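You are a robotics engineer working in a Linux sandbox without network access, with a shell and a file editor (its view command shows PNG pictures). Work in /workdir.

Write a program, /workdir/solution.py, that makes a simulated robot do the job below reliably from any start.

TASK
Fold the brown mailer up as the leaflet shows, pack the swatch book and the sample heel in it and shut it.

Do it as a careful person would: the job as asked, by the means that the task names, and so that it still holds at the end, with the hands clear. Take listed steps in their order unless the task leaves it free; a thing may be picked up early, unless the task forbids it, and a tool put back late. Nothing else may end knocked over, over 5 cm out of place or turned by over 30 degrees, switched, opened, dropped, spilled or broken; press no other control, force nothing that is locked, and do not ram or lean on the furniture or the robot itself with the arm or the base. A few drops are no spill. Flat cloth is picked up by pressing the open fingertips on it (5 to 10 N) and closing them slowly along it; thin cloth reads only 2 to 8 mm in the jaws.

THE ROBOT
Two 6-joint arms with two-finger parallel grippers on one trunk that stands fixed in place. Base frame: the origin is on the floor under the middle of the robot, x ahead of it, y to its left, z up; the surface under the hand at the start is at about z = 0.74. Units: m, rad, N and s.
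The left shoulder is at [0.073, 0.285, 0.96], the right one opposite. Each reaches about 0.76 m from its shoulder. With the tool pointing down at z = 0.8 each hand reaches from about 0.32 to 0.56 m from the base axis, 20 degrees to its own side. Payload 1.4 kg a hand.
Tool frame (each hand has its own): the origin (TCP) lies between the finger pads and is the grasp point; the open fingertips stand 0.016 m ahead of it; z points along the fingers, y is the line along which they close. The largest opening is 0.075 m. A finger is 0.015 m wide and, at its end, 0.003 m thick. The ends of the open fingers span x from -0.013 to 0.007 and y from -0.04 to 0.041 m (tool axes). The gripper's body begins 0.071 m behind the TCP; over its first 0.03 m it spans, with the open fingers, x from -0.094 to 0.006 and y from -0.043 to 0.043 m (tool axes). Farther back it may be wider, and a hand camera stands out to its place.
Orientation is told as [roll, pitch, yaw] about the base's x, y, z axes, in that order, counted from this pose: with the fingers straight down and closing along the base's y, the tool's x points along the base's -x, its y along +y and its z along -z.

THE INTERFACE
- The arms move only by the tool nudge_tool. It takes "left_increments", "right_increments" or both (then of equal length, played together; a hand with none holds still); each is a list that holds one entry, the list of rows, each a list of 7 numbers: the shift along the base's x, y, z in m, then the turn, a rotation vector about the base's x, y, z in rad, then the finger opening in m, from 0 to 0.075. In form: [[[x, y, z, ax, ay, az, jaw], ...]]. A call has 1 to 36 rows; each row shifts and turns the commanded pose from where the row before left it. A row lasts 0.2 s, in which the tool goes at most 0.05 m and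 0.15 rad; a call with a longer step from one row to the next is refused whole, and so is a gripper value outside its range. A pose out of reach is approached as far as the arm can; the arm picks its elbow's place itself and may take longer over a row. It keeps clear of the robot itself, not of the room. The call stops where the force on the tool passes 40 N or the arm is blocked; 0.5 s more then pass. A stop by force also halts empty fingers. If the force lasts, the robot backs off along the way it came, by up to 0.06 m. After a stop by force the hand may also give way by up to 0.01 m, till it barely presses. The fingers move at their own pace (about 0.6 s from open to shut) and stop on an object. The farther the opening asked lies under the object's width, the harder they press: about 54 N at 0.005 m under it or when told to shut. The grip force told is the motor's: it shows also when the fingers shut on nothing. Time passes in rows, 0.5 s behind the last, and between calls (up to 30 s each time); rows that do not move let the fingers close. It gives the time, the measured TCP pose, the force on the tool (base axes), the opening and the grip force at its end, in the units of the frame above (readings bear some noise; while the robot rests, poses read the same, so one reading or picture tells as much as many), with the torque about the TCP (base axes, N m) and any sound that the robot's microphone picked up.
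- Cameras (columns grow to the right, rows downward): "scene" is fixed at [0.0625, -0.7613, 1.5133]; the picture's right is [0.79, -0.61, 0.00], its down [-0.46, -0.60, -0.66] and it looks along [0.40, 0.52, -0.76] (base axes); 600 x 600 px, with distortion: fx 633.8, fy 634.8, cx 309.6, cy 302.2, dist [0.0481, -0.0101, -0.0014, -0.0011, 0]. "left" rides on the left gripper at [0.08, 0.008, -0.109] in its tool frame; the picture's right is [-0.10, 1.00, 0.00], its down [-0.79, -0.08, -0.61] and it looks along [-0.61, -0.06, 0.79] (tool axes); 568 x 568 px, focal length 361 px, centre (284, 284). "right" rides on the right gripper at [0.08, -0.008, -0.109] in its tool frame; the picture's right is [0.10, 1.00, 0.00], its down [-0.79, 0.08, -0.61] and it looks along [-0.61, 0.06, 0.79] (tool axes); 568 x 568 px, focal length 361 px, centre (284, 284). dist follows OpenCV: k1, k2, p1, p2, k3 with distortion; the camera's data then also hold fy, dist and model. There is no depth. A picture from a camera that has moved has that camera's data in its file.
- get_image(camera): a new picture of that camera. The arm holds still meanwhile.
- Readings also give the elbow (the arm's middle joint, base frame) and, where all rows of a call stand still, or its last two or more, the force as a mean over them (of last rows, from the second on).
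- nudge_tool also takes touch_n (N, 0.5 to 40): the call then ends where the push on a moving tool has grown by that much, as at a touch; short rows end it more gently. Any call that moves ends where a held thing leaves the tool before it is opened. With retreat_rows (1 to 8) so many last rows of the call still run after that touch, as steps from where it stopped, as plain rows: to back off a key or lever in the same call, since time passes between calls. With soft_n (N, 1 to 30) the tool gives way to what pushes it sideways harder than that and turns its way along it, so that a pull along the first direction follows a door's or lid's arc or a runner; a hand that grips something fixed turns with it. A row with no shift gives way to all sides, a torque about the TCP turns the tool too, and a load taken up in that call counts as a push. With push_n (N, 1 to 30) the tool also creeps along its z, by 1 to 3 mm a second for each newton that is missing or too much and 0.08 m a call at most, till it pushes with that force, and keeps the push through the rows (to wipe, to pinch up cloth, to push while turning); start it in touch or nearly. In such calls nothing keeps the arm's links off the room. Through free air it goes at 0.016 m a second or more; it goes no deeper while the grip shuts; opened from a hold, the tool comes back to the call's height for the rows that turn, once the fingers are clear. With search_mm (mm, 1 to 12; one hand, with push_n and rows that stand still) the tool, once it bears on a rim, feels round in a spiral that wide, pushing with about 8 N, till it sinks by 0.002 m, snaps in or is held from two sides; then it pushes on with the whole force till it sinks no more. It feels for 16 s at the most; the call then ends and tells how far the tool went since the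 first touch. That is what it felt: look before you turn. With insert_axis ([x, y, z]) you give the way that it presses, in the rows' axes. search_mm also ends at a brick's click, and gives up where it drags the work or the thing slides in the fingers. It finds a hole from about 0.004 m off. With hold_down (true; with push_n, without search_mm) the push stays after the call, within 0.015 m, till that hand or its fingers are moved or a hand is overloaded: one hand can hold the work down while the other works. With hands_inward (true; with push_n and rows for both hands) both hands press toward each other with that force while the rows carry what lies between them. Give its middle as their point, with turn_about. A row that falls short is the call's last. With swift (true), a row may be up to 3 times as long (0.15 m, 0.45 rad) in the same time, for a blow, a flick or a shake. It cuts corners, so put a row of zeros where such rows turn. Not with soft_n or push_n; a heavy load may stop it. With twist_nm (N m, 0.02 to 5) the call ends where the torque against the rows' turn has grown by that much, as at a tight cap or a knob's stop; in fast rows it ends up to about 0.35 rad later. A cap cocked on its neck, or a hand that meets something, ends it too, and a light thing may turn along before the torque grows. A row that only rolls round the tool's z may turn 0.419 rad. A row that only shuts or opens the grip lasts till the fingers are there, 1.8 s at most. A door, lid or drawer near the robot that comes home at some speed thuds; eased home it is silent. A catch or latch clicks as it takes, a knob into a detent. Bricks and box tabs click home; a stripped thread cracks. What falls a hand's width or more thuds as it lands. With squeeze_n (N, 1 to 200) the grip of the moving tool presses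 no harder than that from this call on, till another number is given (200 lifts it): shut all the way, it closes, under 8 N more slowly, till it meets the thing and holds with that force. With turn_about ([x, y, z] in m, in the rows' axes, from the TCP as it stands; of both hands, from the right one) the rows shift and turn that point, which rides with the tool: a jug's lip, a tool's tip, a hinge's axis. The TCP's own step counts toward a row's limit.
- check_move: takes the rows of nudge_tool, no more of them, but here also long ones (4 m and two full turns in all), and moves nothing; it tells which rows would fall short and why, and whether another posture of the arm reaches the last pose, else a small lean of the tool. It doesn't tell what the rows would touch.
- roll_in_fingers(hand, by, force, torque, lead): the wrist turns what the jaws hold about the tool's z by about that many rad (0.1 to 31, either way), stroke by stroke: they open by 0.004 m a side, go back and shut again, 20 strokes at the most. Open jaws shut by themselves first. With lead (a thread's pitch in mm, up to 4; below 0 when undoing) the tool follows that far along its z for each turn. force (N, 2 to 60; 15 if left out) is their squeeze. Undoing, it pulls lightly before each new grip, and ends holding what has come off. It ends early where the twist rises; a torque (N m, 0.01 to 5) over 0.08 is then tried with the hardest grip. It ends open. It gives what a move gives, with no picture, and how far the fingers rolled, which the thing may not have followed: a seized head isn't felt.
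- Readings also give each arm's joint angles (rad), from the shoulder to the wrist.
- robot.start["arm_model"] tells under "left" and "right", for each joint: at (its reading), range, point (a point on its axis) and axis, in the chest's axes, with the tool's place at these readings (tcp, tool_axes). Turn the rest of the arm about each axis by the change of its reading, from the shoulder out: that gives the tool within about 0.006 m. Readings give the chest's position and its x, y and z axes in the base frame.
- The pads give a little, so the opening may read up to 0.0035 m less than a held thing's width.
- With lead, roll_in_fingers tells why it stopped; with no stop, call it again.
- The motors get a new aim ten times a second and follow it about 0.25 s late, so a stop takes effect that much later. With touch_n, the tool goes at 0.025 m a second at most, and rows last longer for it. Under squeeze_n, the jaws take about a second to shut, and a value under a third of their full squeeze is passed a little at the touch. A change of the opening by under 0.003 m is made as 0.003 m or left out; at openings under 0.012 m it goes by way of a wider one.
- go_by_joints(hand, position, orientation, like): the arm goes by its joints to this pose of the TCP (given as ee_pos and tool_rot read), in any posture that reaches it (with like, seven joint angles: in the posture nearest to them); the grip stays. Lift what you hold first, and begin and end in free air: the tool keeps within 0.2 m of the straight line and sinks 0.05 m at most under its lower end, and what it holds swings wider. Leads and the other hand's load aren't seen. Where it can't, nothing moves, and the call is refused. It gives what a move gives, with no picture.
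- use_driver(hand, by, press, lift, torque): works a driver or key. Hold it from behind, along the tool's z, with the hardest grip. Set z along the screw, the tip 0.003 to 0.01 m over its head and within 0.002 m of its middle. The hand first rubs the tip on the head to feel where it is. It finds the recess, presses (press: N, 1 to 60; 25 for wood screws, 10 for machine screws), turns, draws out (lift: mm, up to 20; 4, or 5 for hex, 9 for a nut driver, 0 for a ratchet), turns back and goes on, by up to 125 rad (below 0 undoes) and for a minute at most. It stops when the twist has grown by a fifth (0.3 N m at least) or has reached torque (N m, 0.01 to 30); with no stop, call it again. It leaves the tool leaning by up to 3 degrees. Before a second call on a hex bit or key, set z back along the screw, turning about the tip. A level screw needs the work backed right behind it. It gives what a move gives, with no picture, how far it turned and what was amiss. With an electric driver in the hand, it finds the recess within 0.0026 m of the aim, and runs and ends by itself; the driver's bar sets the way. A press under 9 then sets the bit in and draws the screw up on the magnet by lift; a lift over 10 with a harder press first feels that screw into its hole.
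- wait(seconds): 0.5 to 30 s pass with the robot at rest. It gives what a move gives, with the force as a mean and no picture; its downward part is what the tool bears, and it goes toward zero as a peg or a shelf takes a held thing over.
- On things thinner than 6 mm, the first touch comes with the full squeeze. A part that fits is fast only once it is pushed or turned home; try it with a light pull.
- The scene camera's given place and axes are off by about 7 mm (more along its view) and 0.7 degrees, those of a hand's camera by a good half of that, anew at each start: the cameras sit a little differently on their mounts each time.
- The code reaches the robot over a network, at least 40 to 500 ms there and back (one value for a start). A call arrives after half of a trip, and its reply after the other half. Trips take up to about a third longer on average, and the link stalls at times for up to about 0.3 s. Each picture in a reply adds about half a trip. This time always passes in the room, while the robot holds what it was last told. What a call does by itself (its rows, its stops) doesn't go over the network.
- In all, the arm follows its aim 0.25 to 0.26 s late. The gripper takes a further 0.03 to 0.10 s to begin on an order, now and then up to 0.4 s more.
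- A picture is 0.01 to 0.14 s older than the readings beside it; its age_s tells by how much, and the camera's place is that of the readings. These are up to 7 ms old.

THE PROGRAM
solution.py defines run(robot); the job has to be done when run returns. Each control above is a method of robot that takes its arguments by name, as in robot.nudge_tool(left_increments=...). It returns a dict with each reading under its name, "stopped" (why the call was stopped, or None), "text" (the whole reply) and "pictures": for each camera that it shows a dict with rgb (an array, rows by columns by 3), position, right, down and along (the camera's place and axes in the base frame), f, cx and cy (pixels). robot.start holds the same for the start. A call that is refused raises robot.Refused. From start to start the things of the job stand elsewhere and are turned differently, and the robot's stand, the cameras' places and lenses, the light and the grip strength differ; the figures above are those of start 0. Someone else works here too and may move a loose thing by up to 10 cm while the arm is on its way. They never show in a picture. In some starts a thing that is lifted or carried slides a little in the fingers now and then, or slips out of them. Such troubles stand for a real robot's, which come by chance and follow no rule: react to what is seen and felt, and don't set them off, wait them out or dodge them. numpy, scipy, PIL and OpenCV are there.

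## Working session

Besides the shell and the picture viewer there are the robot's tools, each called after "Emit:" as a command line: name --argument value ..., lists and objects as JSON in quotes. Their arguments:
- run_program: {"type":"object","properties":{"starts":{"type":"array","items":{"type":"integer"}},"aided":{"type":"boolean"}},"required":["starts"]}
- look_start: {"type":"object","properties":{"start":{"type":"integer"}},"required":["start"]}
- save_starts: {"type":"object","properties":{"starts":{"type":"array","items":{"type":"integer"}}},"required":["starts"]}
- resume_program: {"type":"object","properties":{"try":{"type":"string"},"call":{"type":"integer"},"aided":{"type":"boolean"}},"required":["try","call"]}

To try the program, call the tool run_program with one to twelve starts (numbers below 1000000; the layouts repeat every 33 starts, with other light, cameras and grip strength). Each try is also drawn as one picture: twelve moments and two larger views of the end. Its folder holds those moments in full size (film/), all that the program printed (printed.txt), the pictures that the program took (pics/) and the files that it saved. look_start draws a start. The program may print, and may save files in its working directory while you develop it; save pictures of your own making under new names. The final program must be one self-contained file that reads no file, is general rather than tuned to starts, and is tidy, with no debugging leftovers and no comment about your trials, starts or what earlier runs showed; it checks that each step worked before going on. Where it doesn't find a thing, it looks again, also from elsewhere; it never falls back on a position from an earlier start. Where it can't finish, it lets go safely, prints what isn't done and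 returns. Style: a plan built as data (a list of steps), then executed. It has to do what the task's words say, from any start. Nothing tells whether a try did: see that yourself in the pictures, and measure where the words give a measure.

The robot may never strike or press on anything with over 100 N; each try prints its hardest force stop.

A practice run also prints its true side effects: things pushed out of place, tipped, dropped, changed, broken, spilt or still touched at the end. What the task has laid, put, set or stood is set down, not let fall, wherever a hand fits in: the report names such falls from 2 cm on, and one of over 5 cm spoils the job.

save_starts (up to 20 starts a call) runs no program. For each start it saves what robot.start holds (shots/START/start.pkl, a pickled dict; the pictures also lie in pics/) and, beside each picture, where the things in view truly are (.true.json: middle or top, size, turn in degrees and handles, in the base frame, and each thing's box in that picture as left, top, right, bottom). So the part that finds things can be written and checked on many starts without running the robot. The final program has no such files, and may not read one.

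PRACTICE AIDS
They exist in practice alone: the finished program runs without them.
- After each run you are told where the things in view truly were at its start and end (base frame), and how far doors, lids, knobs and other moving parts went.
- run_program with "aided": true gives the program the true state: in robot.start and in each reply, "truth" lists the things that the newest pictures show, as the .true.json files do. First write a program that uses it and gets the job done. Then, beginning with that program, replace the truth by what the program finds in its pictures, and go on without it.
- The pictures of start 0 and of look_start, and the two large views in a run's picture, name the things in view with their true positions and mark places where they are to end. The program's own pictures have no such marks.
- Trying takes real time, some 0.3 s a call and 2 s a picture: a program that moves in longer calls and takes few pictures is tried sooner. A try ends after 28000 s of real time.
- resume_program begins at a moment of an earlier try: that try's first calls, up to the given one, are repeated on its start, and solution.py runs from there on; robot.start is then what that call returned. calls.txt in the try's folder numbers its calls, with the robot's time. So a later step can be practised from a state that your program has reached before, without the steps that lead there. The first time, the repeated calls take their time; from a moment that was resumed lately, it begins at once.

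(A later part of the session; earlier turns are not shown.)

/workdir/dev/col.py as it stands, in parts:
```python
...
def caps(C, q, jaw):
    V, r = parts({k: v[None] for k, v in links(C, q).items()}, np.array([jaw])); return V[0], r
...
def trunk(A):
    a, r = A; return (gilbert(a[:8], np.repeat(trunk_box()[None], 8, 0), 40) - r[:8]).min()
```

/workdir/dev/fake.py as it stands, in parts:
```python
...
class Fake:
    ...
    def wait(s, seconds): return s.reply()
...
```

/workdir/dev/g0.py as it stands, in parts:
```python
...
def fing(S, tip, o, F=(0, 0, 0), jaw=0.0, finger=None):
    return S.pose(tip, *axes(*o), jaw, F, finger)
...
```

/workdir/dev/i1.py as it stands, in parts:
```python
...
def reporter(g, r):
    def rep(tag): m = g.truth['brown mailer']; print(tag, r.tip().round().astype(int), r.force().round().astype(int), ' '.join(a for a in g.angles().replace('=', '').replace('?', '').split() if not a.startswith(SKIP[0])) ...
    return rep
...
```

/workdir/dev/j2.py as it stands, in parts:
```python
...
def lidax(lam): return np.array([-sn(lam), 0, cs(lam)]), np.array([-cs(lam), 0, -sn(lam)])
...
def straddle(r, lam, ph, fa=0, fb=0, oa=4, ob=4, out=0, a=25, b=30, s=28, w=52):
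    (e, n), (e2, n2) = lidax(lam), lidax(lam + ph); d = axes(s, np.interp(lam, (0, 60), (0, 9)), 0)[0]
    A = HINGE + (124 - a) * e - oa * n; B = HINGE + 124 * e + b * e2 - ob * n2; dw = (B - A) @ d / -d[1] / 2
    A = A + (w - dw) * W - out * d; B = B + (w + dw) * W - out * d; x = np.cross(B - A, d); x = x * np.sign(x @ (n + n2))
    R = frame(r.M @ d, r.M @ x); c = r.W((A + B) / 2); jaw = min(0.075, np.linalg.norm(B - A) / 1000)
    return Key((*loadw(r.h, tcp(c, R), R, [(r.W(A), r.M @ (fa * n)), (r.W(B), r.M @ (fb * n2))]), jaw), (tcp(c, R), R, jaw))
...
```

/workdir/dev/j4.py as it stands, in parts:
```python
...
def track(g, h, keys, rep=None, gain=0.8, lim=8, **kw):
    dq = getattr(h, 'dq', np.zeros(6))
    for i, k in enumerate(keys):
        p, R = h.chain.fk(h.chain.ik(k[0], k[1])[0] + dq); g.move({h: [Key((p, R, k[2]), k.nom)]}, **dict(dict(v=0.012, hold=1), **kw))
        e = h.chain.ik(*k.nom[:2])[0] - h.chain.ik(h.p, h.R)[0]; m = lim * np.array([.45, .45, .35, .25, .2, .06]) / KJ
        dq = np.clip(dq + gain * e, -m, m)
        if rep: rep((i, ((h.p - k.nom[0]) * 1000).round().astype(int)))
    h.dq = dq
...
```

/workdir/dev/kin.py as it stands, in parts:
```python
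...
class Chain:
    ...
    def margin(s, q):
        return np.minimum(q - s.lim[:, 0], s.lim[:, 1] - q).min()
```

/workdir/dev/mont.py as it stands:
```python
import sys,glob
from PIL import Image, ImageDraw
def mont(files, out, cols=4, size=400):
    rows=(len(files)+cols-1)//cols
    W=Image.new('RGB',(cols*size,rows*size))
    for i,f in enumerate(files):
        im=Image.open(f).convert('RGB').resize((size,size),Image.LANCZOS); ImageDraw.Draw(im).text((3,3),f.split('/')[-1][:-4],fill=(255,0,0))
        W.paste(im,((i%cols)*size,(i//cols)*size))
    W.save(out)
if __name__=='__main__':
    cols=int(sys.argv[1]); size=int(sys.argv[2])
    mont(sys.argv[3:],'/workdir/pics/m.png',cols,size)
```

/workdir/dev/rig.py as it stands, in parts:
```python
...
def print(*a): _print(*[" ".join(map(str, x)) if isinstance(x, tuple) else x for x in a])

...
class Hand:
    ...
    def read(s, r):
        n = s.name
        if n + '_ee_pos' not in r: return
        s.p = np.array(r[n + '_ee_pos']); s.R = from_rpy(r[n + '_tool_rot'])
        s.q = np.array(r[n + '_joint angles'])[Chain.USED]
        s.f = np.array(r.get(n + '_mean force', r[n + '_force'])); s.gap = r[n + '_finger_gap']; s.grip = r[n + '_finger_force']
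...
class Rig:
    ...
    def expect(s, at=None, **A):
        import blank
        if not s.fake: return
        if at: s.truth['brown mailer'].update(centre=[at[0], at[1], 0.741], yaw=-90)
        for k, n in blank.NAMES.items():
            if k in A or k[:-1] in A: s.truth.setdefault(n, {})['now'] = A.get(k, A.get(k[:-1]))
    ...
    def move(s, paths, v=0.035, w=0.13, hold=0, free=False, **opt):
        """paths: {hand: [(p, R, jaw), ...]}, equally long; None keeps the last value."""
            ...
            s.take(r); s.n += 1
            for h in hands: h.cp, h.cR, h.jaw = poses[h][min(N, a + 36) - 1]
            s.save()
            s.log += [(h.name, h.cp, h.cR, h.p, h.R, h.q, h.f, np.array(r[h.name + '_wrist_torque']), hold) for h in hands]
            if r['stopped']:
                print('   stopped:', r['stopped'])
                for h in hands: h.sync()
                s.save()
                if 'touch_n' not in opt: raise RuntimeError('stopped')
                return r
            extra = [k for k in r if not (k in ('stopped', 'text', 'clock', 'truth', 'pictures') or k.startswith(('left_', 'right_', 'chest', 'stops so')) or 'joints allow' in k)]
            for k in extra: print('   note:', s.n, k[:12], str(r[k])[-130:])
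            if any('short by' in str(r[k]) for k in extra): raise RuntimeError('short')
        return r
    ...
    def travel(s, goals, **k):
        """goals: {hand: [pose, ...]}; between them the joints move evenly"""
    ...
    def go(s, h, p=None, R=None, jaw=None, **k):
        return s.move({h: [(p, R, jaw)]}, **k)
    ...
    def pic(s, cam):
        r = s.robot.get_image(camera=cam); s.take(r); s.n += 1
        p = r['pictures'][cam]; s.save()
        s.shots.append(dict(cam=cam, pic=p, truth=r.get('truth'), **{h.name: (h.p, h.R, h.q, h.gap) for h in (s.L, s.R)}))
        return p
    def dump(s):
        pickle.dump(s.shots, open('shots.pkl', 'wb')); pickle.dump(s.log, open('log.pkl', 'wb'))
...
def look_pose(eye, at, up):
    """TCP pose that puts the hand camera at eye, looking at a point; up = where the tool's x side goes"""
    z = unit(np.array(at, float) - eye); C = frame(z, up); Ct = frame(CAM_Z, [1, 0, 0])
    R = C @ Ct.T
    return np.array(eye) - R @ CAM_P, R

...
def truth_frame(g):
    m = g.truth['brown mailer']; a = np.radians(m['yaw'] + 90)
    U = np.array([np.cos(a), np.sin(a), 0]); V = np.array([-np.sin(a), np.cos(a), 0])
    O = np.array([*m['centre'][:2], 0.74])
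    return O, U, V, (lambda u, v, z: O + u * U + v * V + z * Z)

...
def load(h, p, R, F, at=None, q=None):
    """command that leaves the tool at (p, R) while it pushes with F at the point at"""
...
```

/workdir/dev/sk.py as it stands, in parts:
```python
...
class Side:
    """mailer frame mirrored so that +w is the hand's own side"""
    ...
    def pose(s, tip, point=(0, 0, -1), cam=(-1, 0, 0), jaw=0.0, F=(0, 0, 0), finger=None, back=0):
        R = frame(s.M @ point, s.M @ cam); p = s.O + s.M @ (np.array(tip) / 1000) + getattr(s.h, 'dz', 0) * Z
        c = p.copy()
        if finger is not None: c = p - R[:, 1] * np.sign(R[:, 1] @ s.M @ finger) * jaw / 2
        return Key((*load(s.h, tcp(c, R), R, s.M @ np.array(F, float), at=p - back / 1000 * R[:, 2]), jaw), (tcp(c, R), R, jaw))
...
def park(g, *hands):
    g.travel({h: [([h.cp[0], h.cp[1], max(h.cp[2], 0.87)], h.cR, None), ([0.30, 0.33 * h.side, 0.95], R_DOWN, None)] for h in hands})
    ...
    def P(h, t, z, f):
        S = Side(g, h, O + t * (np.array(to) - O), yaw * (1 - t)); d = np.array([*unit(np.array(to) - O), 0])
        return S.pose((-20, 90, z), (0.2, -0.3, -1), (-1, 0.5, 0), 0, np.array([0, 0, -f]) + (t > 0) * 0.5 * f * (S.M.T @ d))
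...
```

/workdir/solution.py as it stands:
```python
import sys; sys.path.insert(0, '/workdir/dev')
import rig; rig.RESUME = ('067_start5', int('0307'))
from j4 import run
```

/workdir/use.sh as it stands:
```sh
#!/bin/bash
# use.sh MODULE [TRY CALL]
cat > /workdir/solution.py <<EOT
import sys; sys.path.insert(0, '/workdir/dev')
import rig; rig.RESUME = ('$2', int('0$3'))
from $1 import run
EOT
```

View /workdir/start0/pics/000_scene.png

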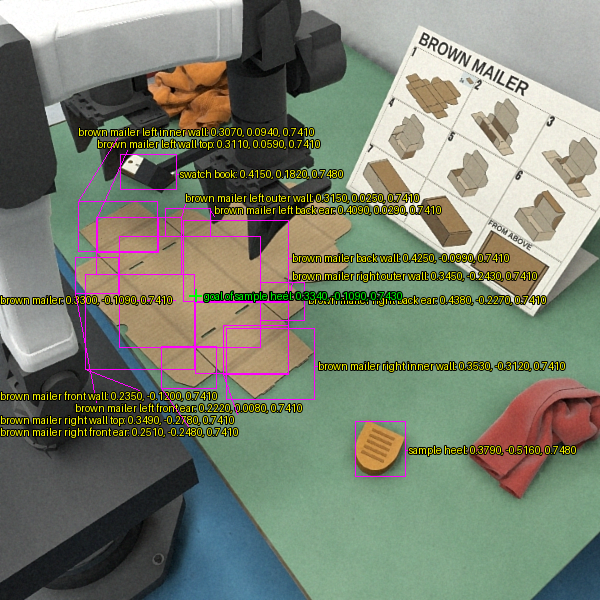

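```bash
cd /workdir && python3 - <<'E'
import re
s=open('dev/rig.py').read()
s=s.replace("if 'touch_n' not in opt: raise RuntimeError('stopped')","if 'touch_n' not in opt and 'left the tool' not in r['stopped']: raise RuntimeError('stopped')")
open('dev/rig.py','w').write(s)
E
cat > dev/j5.py <<'E'
from j4 import *
KEYS = ((0, 57, 0, 1.5, 46, 12), (8, 63, 0, 2, 46, 12), (14, 75, 0, 2.8, 45, 10), (18, 90, 0, 3.5, 44, 8), (24, 103, 1, 4.2, 42, 5), (32, 112, 2, 4.6, 41, 4), (42, 115, 2.2, 4.6, 40, 4), (52, 115, 2.2, 4.6, 39, 4), (61, 114, 2.2, 4.8, 36, 4), (69, 112, 2.2, 5, 32, 4))
def close(g, r, rep):
    h = r.h; S = lambda *a, **k: straddle(r, *a, **dict(dict(w=45), **k))
    g.travel({h: [fing(r, (-20, 250, 220), (45, 15, 0)), S(0, 55, oa=12, ob=10, a=20, b=44, out=80)]}); g.move({h: [S(0, 55, oa=12, ob=10, a=20, b=44)]}, v=0.015, hold=1); rep('at')
    track(g, h, [S(lam, ph, fa, fb, a=np.interp(ph, (60, 110), (18, 27)), b=b, oa=oa, ob=3.5) for lam, ph, fa, fb, b, oa in KEYS], rep, lim=5)
    g.pic('scene')
    g.move({h: [S(73, 103, 3, 0, a=27, ob=10, b=24), S(76, 100, 3, 0, ob=22, b=20)]}, v=0.008, hold=2); rep('open')
    g.move({h: [S(84, 95, 5, 0, ob=25, b=22)]}, v=0.008, hold=2); rep(84)
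    g.move({h: [S(90, 90, 9, 0, ob=25, b=24)]}, v=0.008, hold=10); rep(90)
    g.move({h: [S(86, 90, ob=25, b=24), S(86, 90, ob=25, b=24, out=90)]}, v=0.015, hold=2); rep('off')
def run(robot):
    g = Rig(robot); L, R = g.L, g.R; g.expect(front=90, back=90, fear=88, bear=88, outer=90, top=90, inner=90, wing=88, flap=53)
    SKIP[0] += ('llw', 'rlw')
    l = Side(g, L); P = lambda u, w, z, f=0: fing(l, (u, w, z), (33, 0, 0), (0, 0, -f))
    if g.fake: g.go(L, *P(76, 25, 2, 8))
    l.up = [P(76, 25, 2), P(88, 25, 25), P(88, 130, 45), P(70, 190, 90), fing(l, (-20, 260, 130), (55, 15, 0))]
    r = Side(g, R); rep = reporter(g, r); close(g, r, rep); g.expect(lid=90, flap=90); park(g, R); g.move({L: l.up}, v=0.02); park(g, L); wait(g, 10); g.pic('right'); g.pic('left'); rep('end')
E
cd dev && python3 fake.py j5 5 0.424 0 0 2>&1 | grep -E '!!|##|IK|Error' ; cd .. && ./use.sh j5 070_start5 321
```

```text
   ## call 1 {'l body:base': 8, 'l body:back': -1, 'l body:lid': 5, 'l body:bearL': -1, 'l body:outerL': -1, 'l body:topL': -1, 'l body:innerL': -1, 'l body:wingL': 8, 'l cam:outerL': 9, 'l body:table': -24, 'l motor:table': 6}
   !! call 19 clear 0.164 trunk -0.001 {}
   ## call 20 {'l body:back': 5, 'l body:lid': 5, 'l body:bearL': 5, 'l body:outerL': 4, 'l body:topL': 7, 'l body:innerL': 7, 'l body:wingL': 8}
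```

Emit:
resume_program --try "070_start5" --call 321 --aided true

```text
start 5: the program ran to its end; ended at 845 s after 23 calls; force stops 0; side effects: none; picture: runs/071_start5/film.png
truly, at the start (base frame, m): brown mailer middle [0.395, -0.087, 0.741], turned -88.0 degrees; swatch book middle [0.324, 0.266, 0.748], turned 124.0 degrees; brown mailer inside top [0.399, -0.087, 0.743], turned -88.0 degrees; sample heel middle [0.369, -0.461, 0.748], turned 30.0 degrees; brown mailer left front ear middle [0.297, 0.039, 0.741], turned to -0.0 degrees (shut 90.0, open 0.0); brown mailer left wall top middle [0.39, 0.083, 0.741], turned to 0.0 degrees (shut 90.0, open 0.0); brown mailer left outer wall middle [0.391, 0.048, 0.741], turned to 0.0 degrees (shut 90.0, open 0.0); brown mailer left inner wall middle [0.389, 0.117, 0.741], turned to 0.0 degrees (shut 90.0, open 0.0); brown mailer right front ear middle [0.305, -0.218, 0.741], turned to -0.0 degrees (shut 90.0, open 0.0); brown mailer left back ear middle [0.485, 0.045, 0.741], turned to 0.0 degrees (shut 90.0, open 0.0); brown mailer right outer wall middle [0.4, -0.222, 0.741], turned to 0.0 degrees (shut 90.0, open 0.0); brown mailer right wall top middle [0.401, -0.257, 0.741], turned to 0.0 degrees (shut 90.0, open 0.0); brown mailer right inner wall middle [0.402, -0.291, 0.741], turned to 0.0 degrees (shut 90.0, open 0.0); brown mailer front wall middle [0.3, -0.09, 0.741], turned to 0.0 degrees (shut 90.0, open 0.0); brown mailer right back ear middle [0.494, -0.212, 0.741], turned to 0.0 degrees (shut 90.0, open 0.0); brown mailer back wall middle [0.491, -0.084, 0.741], turned to -0.0 degrees (shut 90.0, open 0.0)
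truly, at the end (base frame, m): brown mailer middle [0.395, -0.045, 0.741], turned -83.0 degrees; swatch book middle [0.388, 0.002, 0.751], turned -178.0 degrees; sample heel middle [0.418, -0.081, 0.751], turned 11.0 degrees; brown mailer right wall top middle [0.407, -0.145, 0.805], turned to 83.2 degrees (shut 90.0, open 0.0); brown mailer right lid wing middle [0.401, -0.138, 0.804], turned to 88.5 degrees (shut 90.0, open 0.0); brown mailer right outer wall middle [0.408, -0.148, 0.773], turned to 89.6 degrees (shut 90.0, open 0.0); brown mailer right inner wall middle [0.407, -0.141, 0.774], turned to 96.1 degrees (shut 90.0, open 0.0); brown mailer tuck flap middle [0.338, -0.052, 0.819], turned to 102.9 degrees (shut 90.0, open 0.0); brown mailer left wall top middle [0.384, 0.054, 0.804], turned to 91.9 degrees (shut 90.0, open 0.0); brown mailer lid middle [0.399, -0.045, 0.826], turned to 68.7 degrees (shut 90.0, open 0.0); brown mailer front wall middle [0.332, -0.053, 0.773], turned to 89.5 degrees (shut 90.0, open 0.0); brown mailer left lid wing middle [0.379, 0.045, 0.804], turned to 90.7 degrees (shut 90.0, open 0.0); brown mailer left outer wall middle [0.383, 0.058, 0.773], turned to 89.6 degrees (shut 90.0, open 0.0); orange t-shirt middle [0.634, 0.392, 0.782], its own corners (two of the hem, then the upper outer ends) [[0.625, 0.487, 0.744], [0.652, 0.383, 0.742], [0.501, 0.47, 0.753], [0.692, 0.462, 0.741]], the middle of its top edge [0.601, 0.282, 0.744], 12% lying open; red cloth middle [0.582, -0.577, 0.762], its own corners [[0.57, -0.591, 0.741], [0.672, -0.568, 0.741], [0.484, -0.594, 0.759], [0.476, -0.596, 0.742]], 19% lying open
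truly, parts that move: brown mailer left front ear turns from 90 (shut) to 0 (open) degrees: -0 at the start, -0 to -0 on the way, -0 at the end; brown mailer left wall top turns from 90 (shut) to 0 (open) degrees: 0 at the start, 0 to 92.1 on the way, 91.9 at the end; brown mailer left outer wall turns from 90 (shut) to 0 (open) degrees: 0 at the start, 0 to 89.6 on the way, 89.6 at the end; brown mailer left inner wall turns from 90 (shut) to 0 (open) degrees: 0 at the start, 0 to 0 on the way, 0 at the end; brown mailer right front ear turns from 90 (shut) to 0 (open) degrees: -0 at the start, -0 to -0 on the way, -0 at the end; brown mailer left back ear turns from 90 (shut) to 0 (open) degrees: 0 at the start, 0 to 0 on the way, 0 at the end; brown mailer right outer wall turns from 90 (shut) to 0 (open) degrees: 0 at the start, 0 to 89.6 on the way, 89.6 at the end; brown mailer right wall top turns from 90 (shut) to 0 (open) degrees: 0 at the start, 0 to 83.2 on the way, 83.2 at the end
at [ 55  46 195] [ 0 -1  0] bw90 fw90 tf54 424,-1,0 #323
0 [-3 -1 -5] [ 49  46 189] [ 0  0 -1] bw91 fw90 l6 tf58 424,-1,0 #324
1 [ 0 -1  2] [ 34  46 190] [ 0 -1 -2] bw91 fw90 l9 tf68 424,-1,0 #325
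2 [1 1 3] [ 22  44 182] [ 0  0 -3] bw91 fw90 l16 tf83 424,-1,0 #326
3 [2 3 6] [ 15  42 173] [ 2  0 -5] bw91 fw90 l20 tf98 424,-1,0 #327
4 [-2  0 -3] [  2  45 152] [ 2  0 -4] bw91 fw90 l25 tf118 425,-2,0 #328
5 [ 9 -2  3] [  4  47 147] [ 1  0 -4] bw91 fw90 l24 tf132 424,-3,0 #329
6 [13 -1 10] [ -3  46 140] [ 1 -1 -5] bw91 fw90 l28 tf135 422,-3,2 #330
7 [13  1 12] [-14  44 128] [ 0 -2 -6] bw91 fw90 l38 tf135 419,-3,6 #331
8 [13  1 16] [-20  44 119] [ 1 -4 -9] bw91 fw90 l46 tf138 417,-4,8 #332
9 [ 3  0 -1] [-35  45  89] [-1 -1 -5] bw91 fw90 l73 tf134 416,-4,8 #333
open [-51  43  88] [-2  1 -3] bw91 fw89 l79 tf109 411,-6,6 #335
84 [-50  42  88] [  3  -7 -14] bw91 fw89 l75 tf110 411,-6,7 #336
90 [-46  40  84] [  5 -10 -21] bw91 fw90 l72 tf118 412,-6,7 #337
off [-74 124 103] [0 1 1] bw91 fw90 l69 tf103 395,-45,7 #338
   !! call 339 clear 0.158 trunk -0.001 {}
end [-125  328  194] [0 0 2] bw91 fw90 l69 tf103 395,-45,7 #344
```

```bash
cd /workdir && ls runs/071_start5/pics | tail; cat last.sh; ./last.sh 3 560
```

```text
388_right.json
388_right.png
402_scene.json
402_scene.png
411_right.json
411_right.png
412_left.json
412_left.png
#!/bin/bash
# montage of the pictures of the newest run: cols size [skip]
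cd /workdir; d=$(ls -d runs/* | tail -1); python3 dev/mont.py ${1:-4} ${2:-400} $(ls $d/pics/*.png | tail -n +${3:-4})
```

```bash
cd /workdir && d=runs/071_start5/pics; python3 dev/mont.py 3 560 $d/402_scene.png $d/411_right.png $d/412_left.png
```

```text
(no output)
```

View /workdir/pics/m.png

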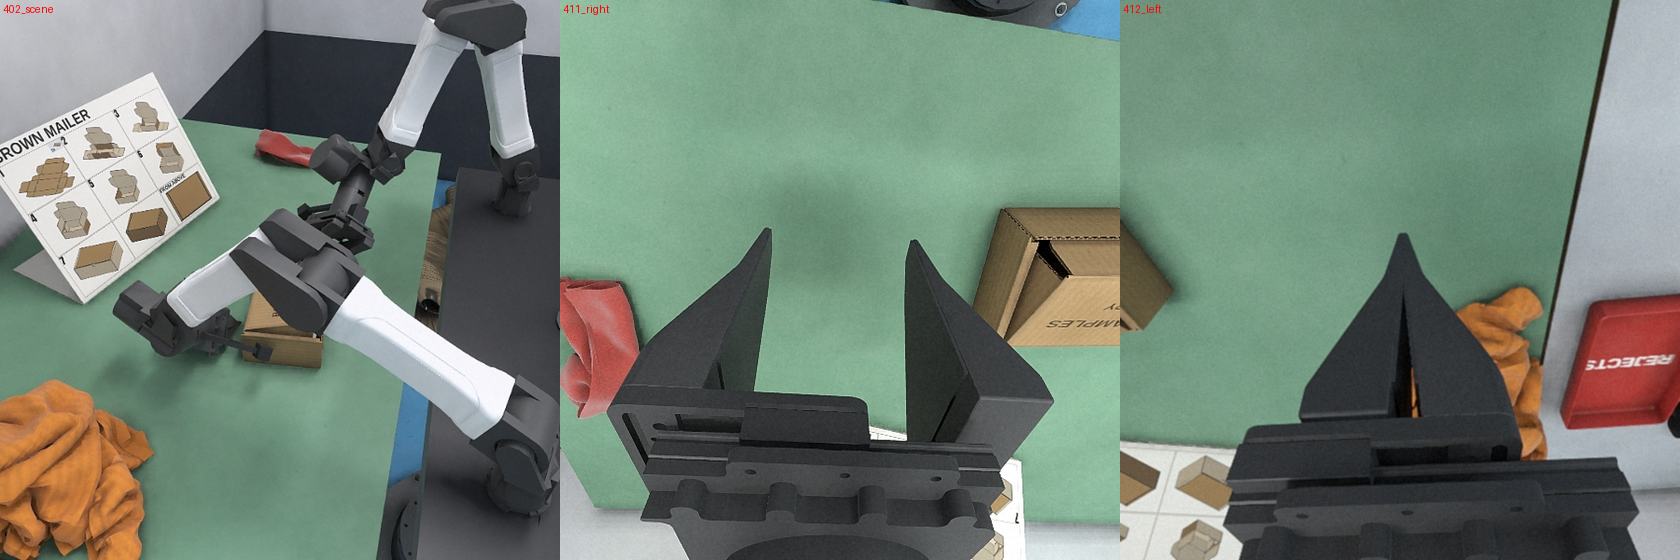

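```bash
cd /workdir
cat > dev/j6.py <<'E'
from j5 import *
def run(robot):
    g = Rig(robot); L, R = g.L, g.R; g.expect(front=90, back=90, fear=88, bear=88, outer=90, top=90, inner=90, wing=88, flap=103, lid=69)
    r = Side(g, R); rep = reporter(g, r); P = lambda lam, f=0, up=0: r.pose(HINGE + 100 * lidax(lam)[0] - (2 + up) * lidax(lam)[1] + [0, 0, 0], (0, -0.3, -1), (-1, 0, 0), 0, f * lidax(lam)[1])
    g.travel({R: [P(69, up=40)]}); g.move({R: [P(69, up=5)]}, v=0.012, hold=1); rep('at')
    for lam, f in ((76, 3), (84, 4), (90, 5), (90, 10)): g.move({R: [P(lam, f)]}, v=0.008, hold=3); rep(lam)
    wait(g, 5); g.move({R: [P(90), P(85, up=60)]}, v=0.012, hold=1); rep('off'); wait(g, 20); rep('later'); park(g, R); g.pic('right'); g.pic('scene'); rep('end')
E
./use.sh j6 071_start5 344
```

```text
(no output)
```

Emit:
resume_program --try "071_start5" --call 344 --aided true

```text
start 5: the program ran to its end; ended at 890 s after 12 calls; force stops 0; side effects: none; picture: runs/072_start5/film.png
truly, at the start (base frame, m): brown mailer middle [0.395, -0.087, 0.741], turned -88.0 degrees; swatch book middle [0.324, 0.266, 0.748], turned 124.0 degrees; brown mailer inside top [0.399, -0.087, 0.743], turned -88.0 degrees; sample heel middle [0.369, -0.461, 0.748], turned 30.0 degrees; brown mailer left front ear middle [0.297, 0.039, 0.741], turned to -0.0 degrees (shut 90.0, open 0.0); brown mailer left wall top middle [0.39, 0.083, 0.741], turned to 0.0 degrees (shut 90.0, open 0.0); brown mailer left outer wall middle [0.391, 0.048, 0.741], turned to 0.0 degrees (shut 90.0, open 0.0); brown mailer left inner wall middle [0.389, 0.117, 0.741], turned to 0.0 degrees (shut 90.0, open 0.0); brown mailer right front ear middle [0.305, -0.218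, 0.741], turned to -0.0 degrees (shut 90.0, open 0.0); brown mailer left back ear middle [0.485, 0.045, 0.741], turned to 0.0 degrees (shut 90.0, open 0.0); brown mailer right outer wall middle [0.4, -0.222, 0.741], turned to 0.0 degrees (shut 90.0, open 0.0); brown mailer right wall top middle [0.401, -0.257, 0.741], turned to 0.0 degrees (shut 90.0, open 0.0); brown mailer right inner wall middle [0.402, -0.291, 0.741], turned to 0.0 degrees (shut 90.0, open 0.0); brown mailer front wall middle [0.3, -0.09, 0.741], turned to 0.0 degrees (shut 90.0, open 0.0); brown mailer right back ear middle [0.494, -0.212, 0.741], turned to 0.0 degrees (shut 90.0, open 0.0); brown mailer back wall middle [0.491, -0.084, 0.741], turned to -0.0 degrees (shut 90.0, open 0.0)
truly, at the end (base frame, m): brown mailer right wall top middle [0.407, -0.145, 0.805], turned to 83.2 degrees (shut 90.0, open 0.0); brown mailer right outer wall middle [0.408, -0.148, 0.773], turned to 89.6 degrees (shut 90.0, open 0.0); brown mailer right lid wing middle [0.406, -0.137, 0.779], turned to 89.1 degrees (shut 90.0, open 0.0); brown mailer right inner wall middle [0.407, -0.141, 0.774], turned to 96.1 degrees (shut 90.0, open 0.0); brown mailer left wall top middle [0.384, 0.054, 0.804], turned to 91.9 degrees (shut 90.0, open 0.0); brown mailer front wall middle [0.331, -0.053, 0.773], turned to 89.2 degrees (shut 90.0, open 0.0); brown mailer tuck flap middle [0.334, -0.052, 0.772], turned to 88.7 degrees (shut 90.0, open 0.0); brown mailer lid middle [0.396, -0.045, 0.802], turned to 90.9 degrees (shut 90.0, open 0.0); brown mailer left outer wall middle [0.383, 0.058, 0.773], turned to 89.6 degrees (shut 90.0, open 0.0); brown mailer left lid wing middle [0.384, 0.046, 0.779], turned to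 90.7 degrees (shut 90.0, open 0.0); brown mailer back wall middle [0.458, -0.038, 0.773], turned to 91.2 degrees (shut 90.0, open 0.0); orange t-shirt middle [0.634, 0.392, 0.782], its own corners (two of the hem, then the upper outer ends) [[0.625, 0.487, 0.744], [0.652, 0.383, 0.742], [0.501, 0.47, 0.753], [0.692, 0.462, 0.741]], the middle of its top edge [0.601, 0.282, 0.744], 12% lying open; red cloth middle [0.582, -0.577, 0.762], its own corners [[0.57, -0.591, 0.741], [0.672, -0.568, 0.741], [0.484, -0.594, 0.759], [0.476, -0.596, 0.742]], 19% lying open
truly, parts that move: brown mailer left front ear turns from 90 (shut) to 0 (open) degrees: -0 at the start, -0 to -0 on the way, -0 at the end; brown mailer left wall top turns from 90 (shut) to 0 (open) degrees: 0 at the start, 0 to 92 on the way, 91.9 at the end; brown mailer left outer wall turns from 90 (shut) to 0 (open) degrees: 0 at the start, 0 to 89.6 on the way, 89.6 at the end; brown mailer left inner wall turns from 90 (shut) to 0 (open) degrees: 0 at the start, 0 to 0 on the way, 0 at the end; brown mailer right front ear turns from 90 (shut) to 0 (open) degrees: -0 at the start, -0 to -0 on the way, -0 at the end; brown mailer left back ear turns from 90 (shut) to 0 (open) degrees: 0 at the start, 0 to 0 on the way, 0 at the end; brown mailer right outer wall turns from 90 (shut) to 0 (open) degrees: 0 at the start, 0 to 89.6 on the way, 89.6 at the end; brown mailer right wall top turns from 90 (shut) to 0 (open) degrees: 0 at the start, 0 to 83.2 on the way, 83.2 at the end
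at [-27   2 106] [0 0 0] bw91 fw90 llw91 l69 rlw88 tf103 395,-45,7 #346
76 [-34   3  89] [-1  0 -2] bw91 fw90 llw91 l78 rlw89 tf99 395,-45,7 #347
84 [-35   3  74] [ 0  0 -3] bw91 fw89 llw91 l86 rlw89 tf93 395,-45,7 #348
90 [-35   3  66] [ 0 -1 -5] bw91 fw89 llw91 l91 rlw89 tf89 395,-45,7 #349
90 [-36   4  65] [  0  -1 -10] bw91 fw89 llw91 l91 rlw89 tf89 395,-45,7 #350
off [-32   2 130] [0 0 2] bw91 fw89 llw91 l91 rlw89 tf89 395,-45,7 #352
later [-32   2 130] [0 0 2] bw91 fw89 llw91 l91 rlw89 tf89 395,-45,7 #353
end [-130  272  194] [0 0 2] bw91 fw89 llw91 l91 rlw89 tf89 395,-45,7 #356
```

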